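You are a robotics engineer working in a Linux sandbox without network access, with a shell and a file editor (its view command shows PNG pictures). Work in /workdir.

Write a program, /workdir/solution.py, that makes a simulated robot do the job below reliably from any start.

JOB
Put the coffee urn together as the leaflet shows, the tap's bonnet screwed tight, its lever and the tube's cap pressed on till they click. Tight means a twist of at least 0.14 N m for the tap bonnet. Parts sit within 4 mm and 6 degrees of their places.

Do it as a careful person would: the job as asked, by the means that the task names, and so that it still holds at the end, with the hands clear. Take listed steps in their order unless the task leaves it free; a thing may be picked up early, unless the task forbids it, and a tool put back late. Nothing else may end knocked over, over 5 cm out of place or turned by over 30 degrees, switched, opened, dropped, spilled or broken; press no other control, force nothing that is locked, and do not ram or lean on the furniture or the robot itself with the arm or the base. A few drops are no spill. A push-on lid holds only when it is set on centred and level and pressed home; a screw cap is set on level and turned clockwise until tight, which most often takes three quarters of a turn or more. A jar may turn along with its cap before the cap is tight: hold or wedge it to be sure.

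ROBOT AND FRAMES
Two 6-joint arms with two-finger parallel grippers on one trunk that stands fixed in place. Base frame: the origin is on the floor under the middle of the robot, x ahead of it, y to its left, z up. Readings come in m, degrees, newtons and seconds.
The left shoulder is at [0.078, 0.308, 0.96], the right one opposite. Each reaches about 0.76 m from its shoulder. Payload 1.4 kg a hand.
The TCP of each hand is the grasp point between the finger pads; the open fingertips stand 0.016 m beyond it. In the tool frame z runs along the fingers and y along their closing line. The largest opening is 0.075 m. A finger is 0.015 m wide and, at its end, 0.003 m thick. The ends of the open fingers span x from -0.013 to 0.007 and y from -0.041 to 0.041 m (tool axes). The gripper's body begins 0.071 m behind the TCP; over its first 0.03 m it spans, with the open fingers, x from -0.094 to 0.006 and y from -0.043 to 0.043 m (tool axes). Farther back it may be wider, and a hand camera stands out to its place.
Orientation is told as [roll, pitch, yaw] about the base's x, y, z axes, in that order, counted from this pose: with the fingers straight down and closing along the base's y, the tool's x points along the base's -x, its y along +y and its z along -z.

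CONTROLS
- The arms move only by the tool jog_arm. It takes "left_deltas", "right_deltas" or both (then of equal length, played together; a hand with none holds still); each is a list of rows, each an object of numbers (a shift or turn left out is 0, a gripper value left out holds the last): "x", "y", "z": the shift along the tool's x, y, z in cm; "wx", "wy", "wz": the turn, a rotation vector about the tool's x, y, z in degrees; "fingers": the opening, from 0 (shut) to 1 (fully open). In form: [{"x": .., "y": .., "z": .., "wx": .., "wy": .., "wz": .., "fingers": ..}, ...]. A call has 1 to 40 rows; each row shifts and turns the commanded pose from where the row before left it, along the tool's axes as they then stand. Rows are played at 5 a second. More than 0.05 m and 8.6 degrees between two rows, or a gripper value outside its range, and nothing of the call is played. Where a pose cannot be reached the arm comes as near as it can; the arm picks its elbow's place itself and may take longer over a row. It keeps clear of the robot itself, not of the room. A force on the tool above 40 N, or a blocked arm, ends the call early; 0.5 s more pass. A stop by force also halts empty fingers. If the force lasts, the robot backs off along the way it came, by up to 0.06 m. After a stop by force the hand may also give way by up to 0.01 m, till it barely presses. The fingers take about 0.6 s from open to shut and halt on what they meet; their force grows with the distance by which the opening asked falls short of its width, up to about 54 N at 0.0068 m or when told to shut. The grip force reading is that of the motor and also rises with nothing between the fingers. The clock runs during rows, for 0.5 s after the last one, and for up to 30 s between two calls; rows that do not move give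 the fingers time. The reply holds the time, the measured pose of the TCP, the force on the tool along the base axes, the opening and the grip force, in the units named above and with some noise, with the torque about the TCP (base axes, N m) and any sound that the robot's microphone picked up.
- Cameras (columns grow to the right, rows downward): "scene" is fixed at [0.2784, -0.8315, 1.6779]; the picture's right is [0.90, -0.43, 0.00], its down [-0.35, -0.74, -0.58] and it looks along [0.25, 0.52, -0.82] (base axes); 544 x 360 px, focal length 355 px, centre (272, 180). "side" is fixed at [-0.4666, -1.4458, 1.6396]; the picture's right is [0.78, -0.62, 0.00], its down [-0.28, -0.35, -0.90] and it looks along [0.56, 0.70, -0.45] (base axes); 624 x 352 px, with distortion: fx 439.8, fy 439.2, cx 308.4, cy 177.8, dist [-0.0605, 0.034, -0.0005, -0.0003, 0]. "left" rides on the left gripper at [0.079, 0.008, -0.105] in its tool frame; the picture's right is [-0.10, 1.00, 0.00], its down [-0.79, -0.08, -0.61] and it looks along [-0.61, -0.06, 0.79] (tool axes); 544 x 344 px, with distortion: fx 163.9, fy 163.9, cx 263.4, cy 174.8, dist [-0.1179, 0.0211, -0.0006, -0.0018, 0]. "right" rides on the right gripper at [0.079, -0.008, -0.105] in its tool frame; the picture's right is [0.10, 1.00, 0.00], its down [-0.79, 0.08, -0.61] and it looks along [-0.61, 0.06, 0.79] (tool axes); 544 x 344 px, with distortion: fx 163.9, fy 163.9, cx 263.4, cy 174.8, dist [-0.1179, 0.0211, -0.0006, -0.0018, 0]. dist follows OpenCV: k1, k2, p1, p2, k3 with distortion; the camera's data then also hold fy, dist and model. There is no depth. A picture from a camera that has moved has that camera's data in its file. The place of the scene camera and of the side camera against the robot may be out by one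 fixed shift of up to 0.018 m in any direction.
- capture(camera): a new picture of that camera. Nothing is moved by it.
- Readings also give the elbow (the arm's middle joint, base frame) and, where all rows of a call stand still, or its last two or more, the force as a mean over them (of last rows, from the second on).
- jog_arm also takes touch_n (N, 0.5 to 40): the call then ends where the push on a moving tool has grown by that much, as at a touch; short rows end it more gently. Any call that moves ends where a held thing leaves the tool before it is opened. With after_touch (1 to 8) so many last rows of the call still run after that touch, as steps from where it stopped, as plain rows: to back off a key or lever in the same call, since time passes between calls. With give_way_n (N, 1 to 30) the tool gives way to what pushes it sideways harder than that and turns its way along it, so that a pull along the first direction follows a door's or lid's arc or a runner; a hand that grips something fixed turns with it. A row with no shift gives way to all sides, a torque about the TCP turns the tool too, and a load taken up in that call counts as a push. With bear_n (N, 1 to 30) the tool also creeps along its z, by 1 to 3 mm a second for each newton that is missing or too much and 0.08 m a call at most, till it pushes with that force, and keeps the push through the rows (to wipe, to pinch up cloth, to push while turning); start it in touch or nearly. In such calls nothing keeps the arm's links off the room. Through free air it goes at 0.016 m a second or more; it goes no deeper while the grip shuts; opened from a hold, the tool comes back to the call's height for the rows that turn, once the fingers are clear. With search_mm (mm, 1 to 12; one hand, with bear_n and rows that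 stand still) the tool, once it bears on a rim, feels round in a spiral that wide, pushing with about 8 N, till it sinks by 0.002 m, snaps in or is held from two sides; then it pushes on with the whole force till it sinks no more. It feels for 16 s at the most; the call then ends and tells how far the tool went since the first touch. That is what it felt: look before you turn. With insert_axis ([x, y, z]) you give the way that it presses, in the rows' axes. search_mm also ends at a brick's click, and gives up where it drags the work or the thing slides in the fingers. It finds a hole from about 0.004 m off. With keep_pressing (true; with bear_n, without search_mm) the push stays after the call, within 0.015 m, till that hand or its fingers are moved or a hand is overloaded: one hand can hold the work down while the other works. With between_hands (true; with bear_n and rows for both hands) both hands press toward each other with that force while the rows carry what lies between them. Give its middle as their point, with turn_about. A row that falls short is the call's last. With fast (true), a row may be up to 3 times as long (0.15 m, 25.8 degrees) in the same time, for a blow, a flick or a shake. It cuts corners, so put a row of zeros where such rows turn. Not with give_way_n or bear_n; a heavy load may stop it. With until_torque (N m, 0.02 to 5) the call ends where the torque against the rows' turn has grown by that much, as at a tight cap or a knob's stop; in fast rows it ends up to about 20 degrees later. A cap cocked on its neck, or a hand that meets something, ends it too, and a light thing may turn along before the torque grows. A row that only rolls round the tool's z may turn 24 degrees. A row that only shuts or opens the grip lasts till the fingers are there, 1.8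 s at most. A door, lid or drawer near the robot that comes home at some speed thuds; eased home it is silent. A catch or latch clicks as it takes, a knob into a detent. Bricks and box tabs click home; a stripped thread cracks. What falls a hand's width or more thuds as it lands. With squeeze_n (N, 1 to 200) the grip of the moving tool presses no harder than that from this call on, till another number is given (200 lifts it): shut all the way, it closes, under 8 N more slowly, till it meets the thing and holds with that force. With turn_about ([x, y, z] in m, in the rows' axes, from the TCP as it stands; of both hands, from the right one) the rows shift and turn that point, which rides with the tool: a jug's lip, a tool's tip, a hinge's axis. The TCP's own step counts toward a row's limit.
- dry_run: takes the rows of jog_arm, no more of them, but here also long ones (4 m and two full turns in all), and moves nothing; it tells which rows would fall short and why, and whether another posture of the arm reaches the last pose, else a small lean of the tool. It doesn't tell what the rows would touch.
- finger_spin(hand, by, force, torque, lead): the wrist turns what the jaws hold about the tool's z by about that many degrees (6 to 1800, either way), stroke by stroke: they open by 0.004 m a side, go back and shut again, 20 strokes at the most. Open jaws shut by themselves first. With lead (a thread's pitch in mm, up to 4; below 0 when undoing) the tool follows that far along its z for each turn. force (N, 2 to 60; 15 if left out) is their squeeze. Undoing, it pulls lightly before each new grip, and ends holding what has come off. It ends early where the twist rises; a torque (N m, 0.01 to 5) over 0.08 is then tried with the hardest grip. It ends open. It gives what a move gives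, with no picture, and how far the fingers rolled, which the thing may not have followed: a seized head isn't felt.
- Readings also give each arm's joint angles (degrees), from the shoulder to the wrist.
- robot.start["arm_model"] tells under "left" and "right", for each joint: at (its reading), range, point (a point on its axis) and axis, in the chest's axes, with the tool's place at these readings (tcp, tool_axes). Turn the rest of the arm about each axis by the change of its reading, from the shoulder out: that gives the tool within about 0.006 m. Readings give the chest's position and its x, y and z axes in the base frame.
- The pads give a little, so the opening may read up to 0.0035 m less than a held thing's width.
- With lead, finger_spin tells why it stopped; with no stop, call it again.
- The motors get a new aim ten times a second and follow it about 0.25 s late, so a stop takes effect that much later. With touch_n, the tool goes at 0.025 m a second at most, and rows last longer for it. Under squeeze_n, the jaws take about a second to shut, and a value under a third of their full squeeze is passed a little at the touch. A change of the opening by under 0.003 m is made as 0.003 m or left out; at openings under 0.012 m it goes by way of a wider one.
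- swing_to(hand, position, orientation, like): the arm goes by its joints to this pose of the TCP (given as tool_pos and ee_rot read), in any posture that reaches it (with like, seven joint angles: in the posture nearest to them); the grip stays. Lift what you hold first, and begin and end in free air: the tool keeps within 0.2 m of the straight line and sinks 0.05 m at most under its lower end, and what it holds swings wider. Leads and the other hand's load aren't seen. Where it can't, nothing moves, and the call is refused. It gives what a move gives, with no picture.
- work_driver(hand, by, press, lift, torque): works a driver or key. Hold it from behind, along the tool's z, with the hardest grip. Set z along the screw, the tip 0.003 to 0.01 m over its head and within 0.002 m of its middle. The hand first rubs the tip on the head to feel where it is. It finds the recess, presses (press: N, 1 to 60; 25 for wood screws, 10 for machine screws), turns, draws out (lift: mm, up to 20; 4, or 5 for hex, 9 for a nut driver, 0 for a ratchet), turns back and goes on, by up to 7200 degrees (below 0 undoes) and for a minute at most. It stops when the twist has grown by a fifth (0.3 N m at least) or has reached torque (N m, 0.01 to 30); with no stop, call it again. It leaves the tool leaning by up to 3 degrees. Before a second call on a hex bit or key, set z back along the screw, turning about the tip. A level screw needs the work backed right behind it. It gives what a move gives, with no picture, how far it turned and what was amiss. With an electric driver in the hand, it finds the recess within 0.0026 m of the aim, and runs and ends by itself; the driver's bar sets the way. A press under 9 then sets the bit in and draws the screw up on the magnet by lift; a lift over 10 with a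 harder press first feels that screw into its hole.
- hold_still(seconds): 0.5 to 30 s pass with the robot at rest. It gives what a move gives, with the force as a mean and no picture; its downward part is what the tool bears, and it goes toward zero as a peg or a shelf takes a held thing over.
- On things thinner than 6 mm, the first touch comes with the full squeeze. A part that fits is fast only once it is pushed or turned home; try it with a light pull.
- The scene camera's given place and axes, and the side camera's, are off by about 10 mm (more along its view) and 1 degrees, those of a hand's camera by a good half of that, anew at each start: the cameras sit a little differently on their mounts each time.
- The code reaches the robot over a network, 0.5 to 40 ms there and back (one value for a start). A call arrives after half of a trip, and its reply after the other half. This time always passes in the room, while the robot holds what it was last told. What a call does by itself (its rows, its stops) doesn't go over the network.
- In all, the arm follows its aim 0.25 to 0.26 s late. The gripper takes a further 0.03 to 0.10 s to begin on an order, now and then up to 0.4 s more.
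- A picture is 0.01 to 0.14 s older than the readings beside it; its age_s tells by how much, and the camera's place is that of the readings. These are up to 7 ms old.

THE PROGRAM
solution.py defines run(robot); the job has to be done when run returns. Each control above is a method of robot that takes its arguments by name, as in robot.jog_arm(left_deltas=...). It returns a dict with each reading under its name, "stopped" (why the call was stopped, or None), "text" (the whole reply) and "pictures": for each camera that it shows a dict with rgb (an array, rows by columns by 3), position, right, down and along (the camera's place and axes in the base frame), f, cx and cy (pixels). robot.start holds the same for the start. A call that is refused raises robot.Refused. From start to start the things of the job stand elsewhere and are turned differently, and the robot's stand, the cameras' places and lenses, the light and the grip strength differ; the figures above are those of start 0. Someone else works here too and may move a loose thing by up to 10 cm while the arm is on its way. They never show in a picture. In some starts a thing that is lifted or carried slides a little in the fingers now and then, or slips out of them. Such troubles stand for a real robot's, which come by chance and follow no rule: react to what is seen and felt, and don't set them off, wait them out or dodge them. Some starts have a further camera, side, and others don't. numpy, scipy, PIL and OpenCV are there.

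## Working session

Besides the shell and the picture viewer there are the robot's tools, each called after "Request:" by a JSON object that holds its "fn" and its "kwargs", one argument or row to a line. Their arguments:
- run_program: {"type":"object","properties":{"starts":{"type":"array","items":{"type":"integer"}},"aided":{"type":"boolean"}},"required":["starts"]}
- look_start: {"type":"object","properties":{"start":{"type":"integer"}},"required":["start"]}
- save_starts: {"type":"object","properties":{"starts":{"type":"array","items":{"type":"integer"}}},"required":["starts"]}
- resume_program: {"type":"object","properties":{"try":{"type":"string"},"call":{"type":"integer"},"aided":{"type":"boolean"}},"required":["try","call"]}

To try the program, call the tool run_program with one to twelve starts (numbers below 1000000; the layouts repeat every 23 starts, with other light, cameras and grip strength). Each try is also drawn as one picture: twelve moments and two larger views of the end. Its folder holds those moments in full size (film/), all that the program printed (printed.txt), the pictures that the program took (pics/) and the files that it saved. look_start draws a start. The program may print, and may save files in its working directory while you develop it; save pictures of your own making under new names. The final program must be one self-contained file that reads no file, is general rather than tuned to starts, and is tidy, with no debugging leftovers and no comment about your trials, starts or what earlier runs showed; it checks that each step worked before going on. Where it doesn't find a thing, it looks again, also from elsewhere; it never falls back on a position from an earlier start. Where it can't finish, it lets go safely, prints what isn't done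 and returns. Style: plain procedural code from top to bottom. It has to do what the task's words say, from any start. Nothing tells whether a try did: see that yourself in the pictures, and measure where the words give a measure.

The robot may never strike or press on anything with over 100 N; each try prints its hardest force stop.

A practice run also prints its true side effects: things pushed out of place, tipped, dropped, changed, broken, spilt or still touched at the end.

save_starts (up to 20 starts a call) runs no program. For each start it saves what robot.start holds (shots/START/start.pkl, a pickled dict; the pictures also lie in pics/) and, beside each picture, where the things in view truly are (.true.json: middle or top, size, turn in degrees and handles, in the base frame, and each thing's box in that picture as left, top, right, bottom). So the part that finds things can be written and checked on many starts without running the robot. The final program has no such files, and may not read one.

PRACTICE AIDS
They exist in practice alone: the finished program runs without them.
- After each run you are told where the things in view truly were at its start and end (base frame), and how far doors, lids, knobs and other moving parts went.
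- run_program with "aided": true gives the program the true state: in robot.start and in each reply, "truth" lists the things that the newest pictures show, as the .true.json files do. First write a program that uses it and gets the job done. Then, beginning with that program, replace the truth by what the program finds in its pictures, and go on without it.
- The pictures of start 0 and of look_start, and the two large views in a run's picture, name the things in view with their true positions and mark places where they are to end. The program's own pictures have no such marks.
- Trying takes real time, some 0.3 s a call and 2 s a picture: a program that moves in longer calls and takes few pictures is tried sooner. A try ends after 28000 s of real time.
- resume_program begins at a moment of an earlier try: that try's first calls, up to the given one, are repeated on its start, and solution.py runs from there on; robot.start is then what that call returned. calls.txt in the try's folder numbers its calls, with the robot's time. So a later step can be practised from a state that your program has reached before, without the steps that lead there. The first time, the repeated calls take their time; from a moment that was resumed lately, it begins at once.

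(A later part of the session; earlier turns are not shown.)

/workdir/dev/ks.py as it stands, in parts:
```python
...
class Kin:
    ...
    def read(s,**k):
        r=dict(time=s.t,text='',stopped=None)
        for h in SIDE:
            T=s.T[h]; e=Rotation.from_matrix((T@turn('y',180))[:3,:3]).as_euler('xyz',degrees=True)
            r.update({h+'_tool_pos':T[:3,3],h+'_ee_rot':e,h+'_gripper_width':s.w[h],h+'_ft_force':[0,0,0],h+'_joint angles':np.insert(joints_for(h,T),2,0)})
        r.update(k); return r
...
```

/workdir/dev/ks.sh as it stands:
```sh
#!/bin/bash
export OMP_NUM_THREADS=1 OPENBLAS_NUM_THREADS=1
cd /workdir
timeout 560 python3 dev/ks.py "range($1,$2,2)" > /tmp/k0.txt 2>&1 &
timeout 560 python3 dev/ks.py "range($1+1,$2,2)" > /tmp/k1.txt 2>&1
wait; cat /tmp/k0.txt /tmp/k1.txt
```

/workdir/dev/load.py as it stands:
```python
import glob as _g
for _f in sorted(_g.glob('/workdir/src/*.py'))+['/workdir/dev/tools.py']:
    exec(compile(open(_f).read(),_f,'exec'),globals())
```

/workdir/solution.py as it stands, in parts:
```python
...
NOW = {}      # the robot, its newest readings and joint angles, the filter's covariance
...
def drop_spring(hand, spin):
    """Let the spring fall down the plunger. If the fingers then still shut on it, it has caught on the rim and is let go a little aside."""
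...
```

```bash
cd /workdir && cat src/a_geometry.py src/b_shapes.py src/c_state.py
```

```text
"""Put the coffee urn together as the leaflet shows.

Poses are 4 x 4 matrices in the base frame (m), angles are in degrees, and the shapes of the things are given in mm.
"""
import cv2
import numpy as np
from scipy.ndimage import maximum_filter
from scipy.spatial import ConvexHull
from scipy.spatial.transform import Rotation

TABLE = 0.74
SIDE = {"left": 1, "right": -1}
OTHER = {"left": "right", "right": "left"}
UP = np.array([0.0, 0.0, 1.0])
OPEN = 0.075
RANDOM = np.random.default_rng(1)


# ---------------------------------------------------------------- poses

def shift(x=0.0, y=0.0, z=0.0):
    x, y, z = np.broadcast_arrays(x, y, z)
    pose = np.tile(np.eye(4), x.shape + (1, 1))
    pose[..., 0, 3], pose[..., 1, 3], pose[..., 2, 3] = x, y, z
    return pose


def turn(axis, degrees):
    angle = np.radians(degrees)
    i, j = {"x": (1, 2), "y": (2, 0), "z": (0, 1)}[axis]
    pose = np.tile(np.eye(4), np.shape(angle) + (1, 1))
    pose[..., i, i] = pose[..., j, j] = np.cos(angle)
    pose[..., j, i], pose[..., i, j] = np.sin(angle), -np.sin(angle)
    return pose


def nudge(six):
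    """The pose made of a shift (m) and a rotation vector (radians)."""
    pose = shift(six[..., 0], six[..., 1], six[..., 2])
    pose[..., :3, :3] = Rotation.from_rotvec(six[..., 3:]).as_matrix()
    return pose


def apart(a, b):
    """The shift and the rotation vector, in the axes of a, that lead from a to b."""
    step = inverse(a) @ b
    return np.concatenate([step[..., :3, 3], Rotation.from_matrix(step[..., :3, :3]).as_rotvec()], -1)


def inverse(pose):
    back = np.tile(np.eye(4), pose.shape[:-2] + (1, 1))
    back[..., :3, :3] = np.swapaxes(pose[..., :3, :3], -1, -2)
    back[..., :3, 3:] = -back[..., :3, :3] @ pose[..., :3, 3:]
    return back


def carry(pose, points):
    return points @ np.swapaxes(pose[..., :3, :3], -1, -2) + pose[..., None, :3, 3]


def length(v):
    return np.linalg.norm(v, axis=-1)


def unit(v):
    return v / (length(v)[..., None] + 1e-12)


def bearing(v):
    return np.degrees(np.arctan2(v[..., 1], v[..., 0]))


def wrap(degrees):
    return (degrees + 180) % 360 - 180


def standing(x, y, yaw=0.0, z=TABLE):
    return shift(x, y, z) @ turn("z", yaw)


def lies(pose):
    return pose[2, 2] < 0.5


def pointing(heading, pitch=0.0, roll=0.0):
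    """Tool axes: the camera looks toward the heading, and the fingers lean that way from straight down by the pitch."""
    return turn("z", heading) @ turn("y", 180 - np.asarray(pitch)) @ turn("z", roll)


# ---------------------------------------------------------------- arms

LOW = np.array([-148.0, -88.0, 22.0, -88.0, 2.0, -118.0])
HIGH = np.array([173.0, 118.0, 175.0, 88.0, 178.0, 118.0])
STIFFNESS = np.array([400.0, 400.0, 400.0, 15.0, 15.0, 15.0])
UPPER_ARM, FOREARM, WRIST = 0.264, (0.245, 0.06), 0.074
WRIST_TO_TOOL = turn("y", 180) @ shift(0.044, 0, 0.1663)


def shoulder(hand):
    return np.array([0.06, 0.3 * SIDE[hand], 0.96])


def links(hand, q):
    """The poses of upper arm, forearm, wrist and tool for joint angles q (one set or many)."""
    s, q = SIDE[hand], np.moveaxis(np.asarray(q, float), -1, 0)
    upper = shift(*shoulder(hand)) @ turn("z", -s * q[0]) @ shift(0.02) @ turn("y", q[1])
    fore = upper @ shift(z=UPPER_ARM) @ turn("y", q[2] - 90)
    wrist = fore @ shift(FOREARM[0], 0, FOREARM[1]) @ turn("y", q[3] - 90) @ shift(z=-WRIST)
    return upper, fore, wrist, wrist @ turn("x", s * (q[4] - 90)) @ turn("z", s * q[5]) @ WRIST_TO_TOOL


def joints_for(hand, tool):
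    """The joint angles at which the tool reads this pose (one or many); nan where it is too far."""
    s, flange = SIDE[hand], tool @ inverse(WRIST_TO_TOOL)
    centre = flange[..., :3, 3] - shoulder(hand)
    m = turn("z", -bearing(centre)) @ flange
    pitch = np.arctan2(m[..., 0, 2], m[..., 2, 2])
    out, up = length(centre[..., :2]) - 0.02 + WRIST * np.sin(pitch), centre[..., 2] + WRIST * np.cos(pitch)
    fore = np.hypot(*FOREARM)
    cosine = (out ** 2 + up ** 2 - UPPER_ARM ** 2 - fore ** 2) / (2 * UPPER_ARM * fore)
    bend = np.arccos(np.where(np.abs(cosine) <= 1, cosine, np.nan))
    lift = np.arctan2(out, up) - np.arctan2(fore * np.sin(bend), UPPER_ARM + fore * np.cos(bend))
    elbow = bend + np.arctan2(FOREARM[1], FOREARM[0])
    return np.degrees(np.stack([-s * np.radians(bearing(centre)), lift, elbow, pitch + np.pi - lift - elbow,
                                np.pi / 2 - s * np.arcsin(np.clip(m[..., 1, 2], -1, 1)),
                                s * np.arctan2(m[..., 1, 0], m[..., 1, 1])], -1))


def slack(q):
    """Degrees left to the nearest joint limit."""
    return np.nan_to_num(np.minimum(q - LOW, HIGH - q).min(-1), nan=-99.0)


def hand_balls(width):
    """Balls (x, y, z, radius in the tool's axes) that make up the fingers, the gripper and the camera."""
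    balls = [(72, 0, -112, 25), (80, 0, -120, 20), (45, 0, -124, 11), (20, 0, -124, 11), (-44, 0, -118, 32), (-44, 0, -148, 32)]
    balls += [(-76, 0, -104, 13)] + [(-89, s * (500 * width + y), -62, 7) for y in (5, 18) for s in (-1, 1)]
    balls += [(x, y, -84, 17) for x in (-78, -55, -32, -10) for y in (-28, 0, 28)] + [(-4, y, -68, 10) for y in (-36, -18, 0, 18, 36)]
    for z in (14.5, 8, 1, -7, -17, -29, -42, -55):
        half = 1.5 + 0.15 * (14.5 - z)
        back, front = np.interp(z, [-60, -42, -4, 16], [-88, -56, -13, -5]), np.interp(z, [-4, 16], [7, 4])
        balls += [(x, s * (500 * width + half), z, half) for x in np.linspace(back + half, front - half, 3) for s in (-1, 1)]
    return np.array(balls) / 1000


ARM_BALLS = [np.array(b) / 1000 for b in (
    [(0, 0, z, 48) for z in (0, 66, 132, 198, 264)],
    [(x, 0, 60, 40) for x in (45, 95, 145, 195, 245)],
    [(0, 0, 0, 36), (30, 0, 0, 36), (62, 0, 0, 35), (45, 0, 45, 35)])]


# ---------------------------------------------------------------- the things

# How the inside of an edge looks against its outside: weights on the step in red, green and blue going outward.
# Steel mirrors what is round it, so any other step counts for it too.
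DARK, PALE, GREY, GREEN, RED, DEEP_RED, BLUE, STEEL = range(8)
CUES = np.float32([[1 / 3] * 3, [-0.7, 0, 0], [-0.8, 1.3, -0.5], [0.8, -1.3, 0.5], [-0.8, 0.8, 0], [-0.4, 1, 0],
                   [0, 1.5, -1.5], [-0.64, 1.04, -0.4]])


def tube(radius, z0, z1, bore=0.0, at=np.eye(4), **edges):
    """A round solid. Its edges that show: sides, top and bottom (against the background), lip (all the top),
    collar (the near half of the top), hole, bead (a rolled rim), band (a painted ring)."""
    return dict(at=at @ shift(z=(z0 + z1) / 2000), size=np.array([radius, radius, (z1 - z0) / 2, radius, bore or -999]) / 1000, edges=edges)


def block(half_x, half_y, z0, z1, at=np.eye(4), **edges):
    """A square solid. Its edges that show: sides and top (against the background), lip (all the top)."""
    return dict(at=at @ shift(z=(z0 + z1) / 2000), size=np.array([half_x, half_y, (z1 - z0) / 2, 9999, -999]) / 1000, edges=edges)


def placed(solids, pose):
    return [dict(solid, at=pose @ solid["at"]) for solid in solids]


def all_round(cue):
    return dict(sides=cue, top=cue, bottom=cue)


URN, BOARD, PLUNGER, SPRING, BONNET, LEVER = "coffee urn", "tap parts board", "tap plunger", "tap spring", "tap bonnet", "tap lever"
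GLASS, CAP, STEM, BASKET, SPREADER, LID = "sight tube", "tube cap", "pump stem", "coffee basket", "spreader plate", "urn lid"
LEAFLET = "leaflet"
WIDE, INNER = (BASKET, SPREADER, LID), (STEM, BASKET, SPREADER, LID)
TAP, GAUGE = shift(0.165), shift(0.0705, 0.1)
ALONG_X, ALONG_Y = turn("y", 90), turn("x", -90)
URN_BASE = [tube(93.2, 0, 54, sides=DARK, bottom=DARK, collar=DARK)]
URN_BODY = [tube(91.8, 257.5, 260.3, 86, bead=STEEL), tube(88, 54, 257.5, 86)] + URN_BASE
SHAPES = {
    URN: URN_BODY + [tube(15, 73, 114.6, 11, at=TAP, sides=DARK, top=DARK), tube(6.6, 47.1, 66, at=TAP, sides=DARK, bottom=DARK),
                     tube(11, 66, 76, at=TAP), tube(8, 86, 152, at=shift(z=0.085) @ ALONG_X),
                     tube(11.7, 221, 246, 7, at=GAUGE), tube(11.7, 70, 97, 7, at=GAUGE)]
    + [block(12, 4, z, z + 9, at=turn("z", bearing(GAUGE[:2, 3])) @ shift(0.099)) for z in (76, 226)]
    + [tube(6.1, -25, 25, at=shift(0, s * 0.122, 0.2158) @ ALONG_X, sides=DARK) for s in (-1, 1)]
    + [tube(6.1, -14, 14, at=shift(x, s * 0.103, 0.2158) @ ALONG_Y, sides=DARK) for s in (-1, 1) for x in (-0.031, 0.031)],
    BOARD: [block(110, 25, 0, 22.2, lip=PALE)],
    PLUNGER: [tube(10, 5, 18.7, sides=RED, top=RED), tube(8, 0, 5, bottom=RED), tube(4.6, 18.7, 53.5, sides=STEEL, top=STEEL)],
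    SPRING: [tube(7.8, 0, 16, 5.5, **all_round(DARK))],
    LEVER: [tube(9.7, 0, 15.4, sides=RED, bottom=RED), block(4.3, 7.9, 15.4, 28, sides=RED), block(4.3, 9.1, 28, 40, sides=RED),
            block(4.3, 10.4, 40, 52, sides=RED, top=RED)],
    GLASS: [tube(6, 0, 175, sides=BLUE, top=BLUE)],
    BONNET: [tube(20.9, 0, 17.8, **all_round(DARK))],
    CAP: [tube(14.6, 0, 24, **all_round(DARK))],
    STEM: [tube(27.4, 0, 10.2, lip=STEEL), tube(4.9, 10.2, 190, sides=STEEL, top=STEEL), tube(13, 110, 112.6, lip=STEEL)],
    BASKET: [tube(70.6, 60, 62.7, 66, collar=GREEN, top=STEEL), tube(69.3, 2, 60, 66), tube(66, 0, 3), tube(9, 3, 70.5, 5.2, hole=DARK)],
    SPREADER: [tube(71.6, 0, 3.8, lip=PALE), tube(15.2, 3.8, 16, 9.2, hole=DARK)],
    LID: [tube(94.3, 0, 11.6, lip=GREY), tube(60, 11.6, 20), tube(30, 20, 25), tube(9, 25, 33.4), tube(16.9, 33.4, 48, **all_round(DARK))],
    LEAFLET: [block(210, 149, -3, 0, at=shift(z=0.002) @ turn("x", 62) @ shift(0, 0.149), lip=PALE), block(210, 25, 0, 250, at=shift(0, 0.17))],
}
UP_CLOSE = {GLASS: [tube(6, 0, 175, **all_round(BLUE))] + [tube(6, z - 1, z + 1, band=RED) for z in np.linspace(44, 131.8, 5)],
            BASKET: [tube(70.3, 59.8, 62.3, 67.1, lip=STEEL, hole=DARK), tube(9, 3, 70.4, 4.7, hole=DARK)],
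            LID: [tube(94.4, 0, 12, lip=STEEL), tube(17, 33.5, 47.5, **all_round(DARK))]}
IN_HAND = {**UP_CLOSE, LEVER: [tube(9.7, 0, 15.4, bottom=DEEP_RED)], BASKET: [tube(69.6, 1.7, 60, sides=STEEL, bottom=STEEL)]}
ON_BOARD = {PLUNGER: shift(-0.085, 0, 0.022), SPRING: shift(-0.03, 0, 0.022), LEVER: standing(0.028, 0, 90, 0.022), GLASS: shift(0.085, 0, 0.004)}
SURROUNDINGS = [block(3000, 3000, -500, 0, at=shift(z=TABLE)), block(170, 400, -500, 0, at=shift(0, 0, 0.91))]


# ---------------------------------------------------------------- what the program knows
#
# One Kalman filter holds the poses of the things together with the errors of the arms and the cameras. Every
# picture corrects both, so the arms grow more exact as they work.

NOW = {}      # the robot, its newest readings and joint angles, the filter's covariance
POSE = {}     # name -> pose in the axes of what carries it
ON = {}       # name -> the thing or hand that carries it; None for the room
BENT = {}     # "<hand> joints", "<hand> sag" -> six joint errors in degrees
HELD = {}     # hand -> thing
ASTRAY = set()  # the things that are not where POSE has them
DROPPED = set()  # the things that have slipped out of a hand, and may have turned over
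SLOTS = list(SHAPES) + ["scene camera"] + [f"{hand} {part}" for hand in SIDE for part in ("base", "joints", "sag", "drift", "camera")]
SLOT = {name: slice(6 * k, 6 * k + 6) for k, name in enumerate(SLOTS)}


class Trouble(Exception):
    """A step did not work."""


def doubt(across, up, tilt, spin, pose=np.eye(4)):
    """The covariance of a pose from its standard deviations in mm and degrees."""
    axes = np.kron(np.eye(2), pose[:3, :3])
    return axes.T @ np.diag(np.r_[np.array([across, across, up]) / 1000, np.radians([tilt, tilt, spin])] ** 2) @ axes


DRIFT = doubt(1, 1, 0.2, 0.2)


def set_doubt(name, covariance):
    NOW["doubt"][SLOT[name], :] = NOW["doubt"][:, SLOT[name]] = 0
    NOW["doubt"][SLOT[name], SLOT[name]] = covariance


def add_doubt(name, covariance):
    NOW["doubt"][SLOT[name], SLOT[name]] += covariance


def believe(name, pose, covariance, on=None):
    POSE[name], ON[name] = pose, on
    set_doubt(name, covariance)


def keep_beliefs():
    return dict(POSE), dict(ON), dict(BENT), dict(NOW, doubt=NOW["doubt"].copy())


def restore_beliefs(kept):
    for store, content in zip((POSE, ON, BENT, NOW), kept):
        store.clear()
        store.update(content)


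def doubt_the_arm(hand):
    """Know nothing of this arm's errors."""
    POSE[f"{hand} base"], POSE[f"{hand} drift"] = shift(*shoulder(hand)), np.eye(4)
    BENT[f"{hand} joints"], BENT[f"{hand} sag"] = np.zeros(6), np.zeros(6)
    set_doubt(f"{hand} base", doubt(7, 4, 0.8, 0.3))
    set_doubt(f"{hand} joints", np.diag(np.square([0.7, 0.8, 0.8, 2.5, 2.5, 3.5])))
    set_doubt(f"{hand} sag", np.eye(6) * 0.5 ** 2)
    set_doubt(f"{hand} drift", DRIFT)


def call(control, **arguments):
    try:
        reply = getattr(NOW["robot"], control)(**arguments)
    except NOW["robot"].Refused as refusal:
        raise Trouble(f"{control} was refused: {refusal}")
    if "left_tool_pos" in reply:
        take_readings(reply)
    NOW["clicks"] += any(line.startswith("heard") and ("snap" in line or "click" in line) for line in reply["text"].splitlines())
    return reply


def take_readings(reply):
    NOW["reading"] = reply
    for hand in SIDE:
        q = joints_for(hand, read_tool(hand))
        set_angles(hand, q if q[2] > 30 else np.delete(reading(hand, "joint angles"), 2))


def set_angles(hand, q):
    """The arm stands at q now. What was learnt of its local error fades with the way it has come, and with the play in its joints."""
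    way, slot = length(q - NOW.get(hand, q)), SLOT[f"{hand} drift"]
    keep = np.exp(-way / 40 - 0.35 * min(way, 1))
    POSE[f"{hand} drift"] = nudge(keep * apart(np.eye(4), POSE[f"{hand} drift"]))
    NOW["doubt"][slot, :] *= keep
    NOW["doubt"][:, slot] *= keep
    add_doubt(f"{hand} drift", (1 - keep ** 2) * DRIFT)
    NOW[hand] = q


def reading(hand, name):
    return np.array(NOW["reading"][f"{hand}_{name}"], float)


def read_tool(hand):
    roll, pitch, yaw = reading(hand, "ee_rot")
    return shift(*reading(hand, "tool_pos")) @ turn("z", yaw) @ turn("y", pitch) @ turn("x", roll) @ turn("y", 180)


def angles(hand):
    return NOW[hand]


def opening(hand):
    return float(reading(hand, "gripper_width"))


def levers(q):
    """How the six sag figures bend the six joints at angles q."""
    a = np.radians(q)
    upper, fore, wrist = np.sin(a[..., 1]), np.sin(a[..., 1] + a[..., 2]), np.sin(a[..., 1] + a[..., 2] + a[..., 3])
    matrix = np.zeros(a.shape + (6,))
    for k, (joint, lever) in enumerate([(1, upper), (1, fore), (2, fore), (2, wrist), (3, wrist), (4, np.cos(a[..., 4]))]):
        matrix[..., joint, k] = lever
    return matrix


def true_tool(hand, q):
    """Where the tool truly is when the joints read q."""
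    bent = q + BENT[f"{hand} joints"] + levers(q) @ BENT[f"{hand} sag"]
    return POSE[f"{hand} base"] @ shift(*-shoulder(hand)) @ links(hand, bent)[3] @ POSE[f"{hand} drift"]


def tool_pose(hand):
    return true_tool(hand, angles(hand))


def aim(hand, tool):
    """The joint readings at which the tool truly has this pose (one or many); nan where it is too far."""
    q = joints_for(hand, shift(*shoulder(hand)) @ inverse(POSE[f"{hand} base"]) @ tool @ inverse(POSE[f"{hand} drift"])) - BENT[f"{hand} joints"]
    return q - levers(q) @ BENT[f"{hand} sag"]


def as_read(hand, tool):
    """The pose to command so that the tool truly gets this one."""
    q = aim(hand, tool)
    return links(hand, q)[3] if np.isfinite(q).all() else tool @ inverse(tool_pose(hand)) @ read_tool(hand)


def pose_of(name):
    if name is None:
        return np.eye(4)
    return tool_pose(name) if name in SIDE else pose_of(ON[name]) @ POSE[name]


def sure(name):
    return name is None or name in SIDE or name in POSE and name not in ASTRAY and sure(ON[name])


def adjoint(pose):
    matrix = np.kron(np.eye(2), pose[:3, :3])
    matrix[:3, 3:] = np.cross(pose[:3, 3], pose[:3, :3].T).T
    return matrix


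def influence(name):
    """How the errors in the filter move this thing, camera or tool, in its own axes."""
    matrix = np.zeros((6, 6 * len(SLOTS)))
    if name in SIDE:
        q, tool = angles(name), tool_pose(name)
        by_joint = apart(tool, true_tool(name, q + 0.01 * np.eye(6))).T / 0.01
        matrix[:, SLOT[f"{name} base"]] = adjoint(inverse(tool) @ POSE[f"{name} base"])
        matrix[:, SLOT[f"{name} joints"]], matrix[:, SLOT[f"{name} sag"]] = by_joint, by_joint @ levers(q)
        matrix[:, SLOT[f"{name} drift"]] = np.eye(6)
    elif name is not None:
        matrix = adjoint(inverse(POSE[name])) @ influence(ON[name])
        matrix[:, SLOT[name]] += np.eye(6)
    return matrix


def relative(origin, name):
    """The pose of one against the other, and how the errors in the filter move it."""
    pose = inverse(pose_of(origin)) @ pose_of(name)
    return pose, influence(name) - adjoint(inverse(pose)) @ influence(origin)


def hand_over(name, carrier):
    """From now on the thing moves with this hand or thing."""
    change = np.eye(6 * len(SLOTS))
    POSE[name], change[SLOT[name]] = relative(carrier, name)
    ON[name], NOW["doubt"] = carrier, change @ NOW["doubt"] @ change.T


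def correct(origin, name, measured, weight, ahead=0.0):
    """Take in a measurement of one against the other, given as a pose and a small step ahead of it.
    The weight is the inverse of its covariance and may be singular."""
    done = np.zeros(6 * len(SLOTS))
    for _ in range(3):
        pose, matrix = relative(origin, name)
        gain = NOW["doubt"] @ matrix.T @ np.linalg.solve(weight @ matrix @ NOW["doubt"] @ matrix.T + np.eye(6), weight)
        step = gain @ (matrix @ done - apart(measured, pose) + ahead) - done
        done += step
        for key in POSE:
            POSE[key] = POSE[key] @ nudge(step[SLOT[key]])
        for key in BENT:
            BENT[key] = BENT[key] + step[SLOT[key]]
    NOW["doubt"] -= gain @ matrix @ NOW["doubt"]
    NOW["doubt"] = (NOW["doubt"] + NOW["doubt"].T) / 2


def camera_place(picture):
    pose = shift(*picture["position"])
    pose[:3, :3] = Rotation.from_matrix(np.c_[picture["right"], picture["down"], picture["along"]]).as_matrix()
    return pose


def begin(robot):
    for store in (NOW, POSE, ON, BENT, HELD, ASTRAY, DROPPED):
        store.clear()
    NOW.update(robot=robot, clicks=0, doubt=np.zeros((6 * len(SLOTS),) * 2))
    for hand in SIDE:
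        doubt_the_arm(hand)
    take_readings(robot.start)
    pictures = robot.start["pictures"]
    for hand in SIDE:
        believe(f"{hand} camera", inverse(read_tool(hand)) @ camera_place(pictures[hand]), doubt(4, 5, 0.6, 0.6), hand)
    believe("scene camera", camera_place(pictures["scene"]), doubt(13, 18, 1, 1))
```

```bash
cd /workdir && rm -rf runs/*/dbg && du -sh runs && cat dev/ks.py | cut -c1-200
```

```text
881M	runs
# kinematic stand-in: tests the planning only
import os; os.environ["KIN"]="1"
exec(open('/workdir/dev/load.py').read())
import sys, traceback
LAY=pickle.load(open('/workdir/dev/layouts.pkl','rb'))
class Kin:
    class Refused(Exception): pass
    def __init__(s):
        s.T={h:links(h,station(h,45))[3] for h in SIDE}; s.w={h:0.03 for h in SIDE}; s.t=0; s.start=dict(s.read(),pictures={c:dict(position=[0,0,0],right=[1,0,0],down=[0,1,0],along=[0,0,1]) for c in (
    def read(s,**k):
        r=dict(time=s.t,text='',stopped=None)
        for h in SIDE:
            T=s.T[h]; e=Rotation.from_matrix((T@turn('y',180))[:3,:3]).as_euler('xyz',degrees=True)
            r.update({h+'_tool_pos':T[:3,3],h+'_ee_rot':e,h+'_gripper_width':s.w[h],h+'_ft_force':[0,0,0],h+'_joint angles':np.insert(joints_for(h,T),2,0)})
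        r.update(k); return r
    def jog_arm(s,**k):
        for h in SIDE:
            for row in k.get(h+'_deltas',()):
                d=np.array([row.get(a,0) for a in ('x','y','z','wx','wy','wz')],float)
                if length(d[:3])>5 or length(d[3:])>8.6: print('   ROW TOO LONG',d)
                s.T[h]=s.T[h]@nudge(np.r_[d[:3]/100,np.radians(d[3:])]); s.t+=0.2
                if slack(joints_for(h,s.T[h]))<-1: print('   OUT OF REACH',h,joints_for(h,s.T[h])); raise RuntimeError
                if 'fingers' in row: s.w[h]=row['fingers']*OPEN or NOW['w']
        s.t+=0.5
        if 'until_torque' in k:
            s.turned+=sum(length(np.array([r.get(a,0) for a in('wx','wy','wz')])) for h in SIDE for r in k.get(h+'_deltas',())); EV.append('.')
            if s.turned>1080: return s.read(stopped='torque')
        return s.read(text='heard: snap' if 'bear_n' in k else '')
EV=[]
def look(hand,*first,**k): return {n:1.0 for n in first}
def take_stock():
    ASTRAY.clear()
    for h in SIDE: park(h,0)
def press_home(hand, clicks): return True
def pushing(hand,q,f): return links(hand,q)[3]
def report(t): raise t
def check_hold(hand): pass
_approach=approach
def approach(hand,name,hold,width):
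    NOW['w']=width-0.016; _approach(hand,name,hold,width)
    EV.append('%s:%s%.0f'%(hand[0].upper(),name.split()[-1][:4],np.degrees(np.arccos(-(pose_of(name)@hold)[2,2]))))
_haul=haul
def haul(hand,hold,width,path):
    _haul(hand,hold,width,path); EV.append('(%s %.2f %.2f %.0f)'%('tap' if width>.02 else 'handle',*POSE[URN][:2,3],bearing(POSE[URN][:,0]))); TR.append(path)
_set_down=set_down
def set_down(hand,spot): n=HELD[hand]; _set_down(hand,spot); EV.append('(down %.2f %.2f)'%tuple(POSE[n][:2,3]))
_dn=stroke_lid_near
def stroke_lid_near():
    r=_dn(); EV.append('(drawn %s)'%r); return r
_orbit=orbit
def orbit(hand,name,degrees,drop=0.0,**k):
    went,st=_orbit(hand,name,degrees,drop,**k)
    return (-5 if st else went),st
TR=[]
def setup(s,jit=0):
    robot=Kin(); begin(robot); EV.clear(); TR.clear()
    R=np.random.default_rng(s); G=standing(*R.normal(0,0.015*jit,2),R.normal(0,2*jit),0)
    for n,p in LAY[s%23].items(): believe(n,G@p,doubt(.5,.2,.1,.5))
    for n,p in ON_BOARD.items(): believe(n,p,doubt(.5,.2,.1,.5),BOARD)
    for h in SIDE: POSE[h+' camera']=shift(*CAM0[h][:3,3]); POSE[h+' camera'][:3,:3]=Rotation.from_matrix(CAM0[h][:3,:3]).as_matrix(); ON[h+' camera']=h
    note_the_table(); return robot
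def survey(): pass
_begin=begin
if __name__=='__main__':
  for s in eval(sys.argv[1]):
    begin=_begin; robot=setup(s,s>=23); t0=time.time(); begin=lambda r:None
    try: run(robot); res='ok'
    except Exception as e: res='FAIL %r'%e; print([(f.name,f.lineno) for f in traceback.extract_tb(e.__traceback__)][3:])
    print(s,res,'%.0fs sim %.0fs cpu'%(robot.t,time.time()-t0),' '.join(EV).replace('. ','.'),flush=True)
```

```bash
cd /workdir && cat src/i_urn.py; grep -n "#" src/d_vision*.py | cut -c1-200
```

```text
# ---------------------------------------------------------------- bringing the urn within reach
#
# Held by its tap or a handle, the urn slides like a trailer: it rolls toward the hand and turns about a point beyond its axis.

# The places to hold it by: where, the width there (m), the hand's headings and its pitches.
URN_GRIPS = [(TAP @ shift(z=0.098), 0.0306, range(135, 226, 15), range(20, 71, 10))] + [
    (shift(0, 0.122 * side, 0.2158) @ turn("x", -side * lean), 0.012, (0, 180), range(-20, 61, 20)) for side in (-1, 1) for lean in (20, 45, 70)]
URN_BULK = np.array([(0, 0, 20, 95), (125, 0, 80, 15), (165, 0, 70, 25), (0, -110, 215, 35), (0, 110, 215, 35)]) / 1000
WORK_ROOM = np.array([(0, 0, 20, 105), (165, 0, 50, 50), (190, 0, 150, 75), (0, -110, 215, 45), (0, 110, 215, 45)]) / 1000
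HAND_BULK = np.array([(-5, 0, -25, 25), (-50, 0, -88, 52), (-44, 0, -150, 40), (75, 0, -110, 30)]) / 1000
# How far from the shoulder a part's seat may lie for easy work, and how far round the urn (degrees).
HANDY = {PLUNGER: (0.55, 85), SPRING: (0.55, 85), BONNET: (0.53, 72), LEVER: (0.55, 85), GLASS: (0.6, 110), CAP: (0.56, 110),
         STEM: (0.58, 180), BASKET: (0.57, 180), SPREADER: (0.56, 180), LID: (0.6, 180)}


def urn_as_built():
    return {name: pose_of(name) for name in POSE if URN in (name, ON.get(name))}


def urn_holds():
    """The holds that keep the hand clear of the urn itself, with the pose of the point that it turns about, and the width."""
    own, result = solids_of(urn_as_built()), []
    for place, width, headings, pitches in URN_GRIPS:
        balls, pivot = hand_balls(width + 0.016), turn("z", bearing(place[:2, 3])) @ shift(-0.08 ** 2 / length(place[:2, 3]))
        holds = place @ pointing(*np.reshape(np.meshgrid(headings, pitches), (2, -1))) @ shift(0.002, 0, -0.004)
        gaps = (distances(own, carry(pose_of(URN) @ holds, balls[:, :3])) - balls[:, 3]).min(1)
        result += [(hold, pivot, width) for hold in holds[gaps > 0.004]]
    return map(np.array, zip(*result))


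def awkwardness(poses, parts, fussy):
    """What it costs, counted in strokes, to fit these parts with the urn at each pose; the first part may be fussy."""
    total = 100 * np.maximum(0.09 - on_table(poses[:, :3, 3]), 0)
    for name in [name for name in parts if name in POSE]:
        seats, costs = (poses @ SEATS[name][0])[:, :2, 3], []
        far, round_ = HANDY[name] - fussy * (name == parts[0]) * np.array([0.025, 18])
        fetch = {hand: length(pose_of(name)[:2, 3] - shoulder(hand)[:2]) for hand in SIDE}
        for hand in SIDE:
            reach = length(seats - shoulder(hand)[:2])
            behind = np.abs(wrap(bearing(seats - poses[:, :2, 3]) - bearing(shoulder(hand) - poses[:, :3, 3]))) - round_
            handed = fetch[hand] > max(0.64, min(fetch.values()))
            costs.append((np.maximum(np.abs(reach - far + 0.13) - 0.13, 0) / 0.025) ** 2 + (np.maximum(behind, 0) / 15) ** 2
                         + handed * (20 if name in ON_BOARD or fussy and name == parts[0] else 6 if name == LID else 2))
        total = total + np.min(costs, 0)
    return total


def can_follow(hand, tools, solids):
    """Which rows of tool poses the arm can pass through, with room to back off at both ends."""
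    q = aim(hand, backed(tools[:, [0, -1]], 0.045))
    able = (slack(aim(hand, tools)) > 8).all(1) & (slack(q) > 5).all(1)
    able[able] = (clearance(hand, q[able].reshape(-1, 6), solids, HAND_BULK).reshape(-1, 2) > 0.005).all(1)
    return able


def plan_strokes(cost_at, stuck):
    """The cheapest of many random series of strokes: for each the hand, the hold, its width and the urn's poses; and the things in their way."""
    holds, pivots, widths = urn_holds()
    things = [name for name in placed_things() if name not in urn_as_built()]
    loose = np.array([name in GRIPS and ON[name] is None and name not in stuck for name in things])
    prices, fixed = np.where(loose, 2.0, 1000.0), solids_of({name: pose_of(name) for name in np.array(things)[~loose]}, SURROUNDINGS)

    def gaps(poses, balls):
        points = carry(poses, balls[:, :3])
        return np.stack([(distances(solids_of({name: pose_of(name)}), points, 0.17) - balls[:, 3]).min(-1) for name in things], -1)

    start, count, steps = pose_of(URN)[None], 30000, 8
    ends, costs, blocked, series = start, np.zeros(1), np.zeros((1, len(things)), bool), [[]]
    best, least = (cost_at(start)[0], [], blocked[0]), np.minimum(gaps(start, URN_BULK) - 0.001, 0.012)
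    for _ in range(3):
        before, k, hands = RANDOM.integers(len(ends), size=count), RANDOM.integers(len(holds), size=count), RANDOM.choice(list(SIDE), count)
        turns = np.linspace(*RANDOM.normal(0, 9, (2, count)), steps, axis=1)
        pulls, yaws = RANDOM.uniform(0, 0.03, (count, 1)), np.cumsum(turns, 1)
        x, y = (np.cumsum(pulls * f(np.radians(yaws - turns / 2)), 1) for f in (np.cos, np.sin))
        paths = (ends[before] @ pivots[k])[:, None] @ standing(*np.pad([x, y, yaws], ((0, 0), (0, 0), (1, 0))), 0) @ inverse(pivots[k])[:, None]
        tools, keep = paths @ holds[k, None], np.zeros(count, bool)
        for hand in SIDE:
            keep[hands == hand] = can_follow(hand, tools[hands == hand], fixed)
        if not keep.any():
            break
        before, k, hands, paths, tools = before[keep], k[keep], hands[keep], paths[keep], tools[keep]
        swept, pulled = gaps(paths[:, 1:], URN_BULK), np.cumsum(length(np.diff(tools[..., :3, 3], axis=1)), 1)
        blocked = blocked[before] | (swept < least).any(1) | (gaps(tools, HAND_BULK) < 0.012).any(1)
        risk = (np.maximum(least + 0.003 + 0.25 * pulled[..., None] - swept, 0) * ~(blocked & loose)[:, None]).max((1, 2))
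        costs = costs[before] + 1 + pulled[:, -1] + (risk / 0.02) ** 2
        series = [series[b] + [(hand, holds[i], widths[i], path)] for b, hand, i, path in zip(before, hands, k, paths)]
        at_last = blocked | (gaps(paths[:, -1], WORK_ROOM) < 0.012)
        spent, cramped = costs + blocked @ prices, (at_last & ~blocked) @ prices
        totals = spent + cramped + cost_at(paths[:, -1])
        if totals.min() < best[0]:
            best = totals.min(), series[totals.argmin()], at_last[totals.argmin()]
        keep = np.argsort(totals - np.maximum(cramped - 30, 0) + 50 * (spent + 1 > best[0]))[:300]
        ends, costs, blocked, series = paths[keep, -1], costs[keep], blocked[keep], [series[i] for i in keep]
    return best[1], [name for name, hit in zip(things, best[2]) if hit]


def haul(hand, hold, width, path):
    """Slide the urn through these poses. Held high up, it is lifted a little, or it would tip before it slides."""
    path = inverse(pose_of(URN)) @ path
    approach(hand, URN, hold, width + 0.016)
    set_fingers(hand, 0, squeeze_n=50)
    if abs(opening(hand) - width) < 0.005:
        start, tool = pose_of(URN), tool_pose(hand)
        path = [a @ nudge(share * apart(a, b)) for a, b in zip(path, path[1:]) for share in (1 / 3, 2 / 3, 1)]
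        tow(hand, start @ np.array(path) @ inverse(start) @ tool, 9 if hold[2, 3] > 0.15 else 2)
        POSE[URN] = upright(tool_pose(hand) @ inverse(tool) @ start)
    ASTRAY.add(URN)
    set_fingers(hand, width + 0.016)
    slide(hand, backed(tool_pose(hand), 0.06))
    take_stock()


def move_urn(cost_at, stuck):
    """Slide and turn the urn to a pose of low cost, and first move what is in its way, unless that is stuck."""
    for _ in range(12):
        strokes, in_the_way = plan_strokes(cost_at, stuck)
        if not strokes:
            return
        if in_the_way:
            balls = [(path, URN_BULK) for _, _, _, path in strokes] + [(path @ hold, HAND_BULK) for _, hold, _, path in strokes]
            balls += [(strokes[-1][3][-1:], WORK_ROOM)]
            balls = [np.r_[point, ball[3]] for poses, group in balls for points in carry(poses, group[:, :3]) for point, ball in zip(points, group)]
            if in_the_way[0] not in GRIPS or not sure(in_the_way[0]) or not set_aside(in_the_way[0], keep_off=balls):
                stuck.append(in_the_way[0])
        else:
            haul(*strokes[0])


def bring_urn_near(parts, fussy=0):
    move_urn(lambda poses: awkwardness(poses, parts, fussy), [])


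def ways_to_take(name, away):
    """For a few holds on a part that would be free with these things away: the balls that the arm fills."""
    holds, ways = all_holds(name, pose_of(name)).reshape(-1, 4, 4), []
    for hand in SIDE:
        merit = ease_of_taking(hand, name, pose_of(name), holds, away)
        for hold in RANDOM.permutation(holds[merit > max(0.5, 0.7 * merit.max())])[:6]:
            ways.append(np.column_stack(arm_balls(hand, aim(hand, pose_of(name) @ hold), HAND_BULK)))
    return np.array(ways)


def crowding(poses, ways):
    """What it costs that the urn, at each pose, stands too close to all these ways of the arm."""
    gaps = distances(solids_of(urn_as_built()), carry((pose_of(URN) @ inverse(poses))[:, None], ways[..., :3])) - ways[..., 3]
    return 600 * np.maximum(0.025 - gaps.min(2).max(1), 0)


def make_room(parts):
    """Move something that keeps the hands from the first of these parts: a loose thing near it, or else the urn. False if that is no help."""
    name = parts[0]
    loose = [other for other in GRIPS if other != name and sure(other) and ON[other] is None]
    loose.sort(key=lambda other: length(relative(name, other)[0][:3, 3]))
    for k, other in enumerate(loose):
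        ways = ways_to_take(name, loose[:k + 1])
        if len(ways):
            if set_aside(other, keep_off=ways[0]):
                return True
            break
    for away in ([], loose):
        ways = ways_to_take(name, away + list(urn_as_built()))
        if len(ways):
            move_urn(lambda poses: awkwardness(poses, parts, 0) + crowding(poses, ways), [name])
            return True
    return False
src/d_vision.py:3:# ---------------------------------------------------------------- edges in pictures
src/d_vision.py:245:        # The seventh unknown lets all edges lie a little too far out or in, as blur makes them.
src/d_vision2.py:3:# ---------------------------------------------------------------- finding and following the things
src/d_vision2.py:5:SEEN, ABSENT = 0.55, 0.33   # shares of a thing's edges that agree with a picture
```

```bash
cd /workdir && python3 - <<'E'
s=open('dev/ks.py').read()
s=s.replace("TR=[]\n","_ds=drop_spring\ndef drop_spring(hand,spin):\n    NOW['w']=0.0077; return _ds(hand,spin)\nTR=[]\n")
open('dev/ks.py','w').write(s)
E
dev/ks.sh 0 23 | cut -c1-28 | tr '\n' ';'; head -c 200 solution.py; md5sum solution.py dev/cand_074.py
```

```text
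The urn is put together.;0 ok 497s sim 11s cpu R:stem;The urn is put together.;2 ok 562s sim 17s cpu L:cap2;The urn is put together.;4 ok 559s sim 13s cpu R:cap1;The urn is put together.;6 ok 511s sim 10s cpu L:urn5;The urn is put together.;8 ok 509s sim 8s cpu R:urn71;The urn is put together.;10 ok 534s sim 14s cpu R:cap;The urn is put together.;12 ok 538s sim 13s cpu R:ste;The urn is put together.;14 ok 603s sim 19s cpu L:bon;The urn is put together.;16 ok 480s sim 8s cpu L:urn5;The urn is put together.;18 ok 482s sim 8s cpu L:urn3;The urn is put together.;20 ok 509s sim 10s cpu L:urn;The urn is put together.;22 ok 509s sim 8s cpu L:urn4;The urn is put together.;1 ok 528s sim 9s cpu R:bonn1;The urn is put together.;3 ok 477s sim 9s cpu R:urn60;The urn is put together.;5 ok 535s sim 11s cpu L:stem;The urn is put together.;7 ok 484s sim 9s cpu R:urn30;The urn is put together.;9 ok 522s sim 11s cpu L:urn4;The urn is put together.;11 ok 507s sim 11s cpu R:bon;The urn is put together.;13 ok 501s sim 6s cpu L:urn7;The urn is put together.;15 ok 583s sim 15s cpu R:bon;The urn is put together.;17 ok 585s sim 10s cpu L:bon;The urn is put together.;19 ok 612s sim 24s cpu R:ste;The urn is put together.;21 ok 487s sim 8s cpu R:urn4;"""Put the coffee urn together as the leaflet shows.

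Poses are 4 x 4 matrices in the base frame (m), angles are in degrees, and the shapes of the things are given in mm.
"""
import cv2
import numpy a0a763dff7b35a7b0009d886c5d3d496d  solution.py
0a763dff7b35a7b0009d886c5d3d496d  dev/cand_074.py
```

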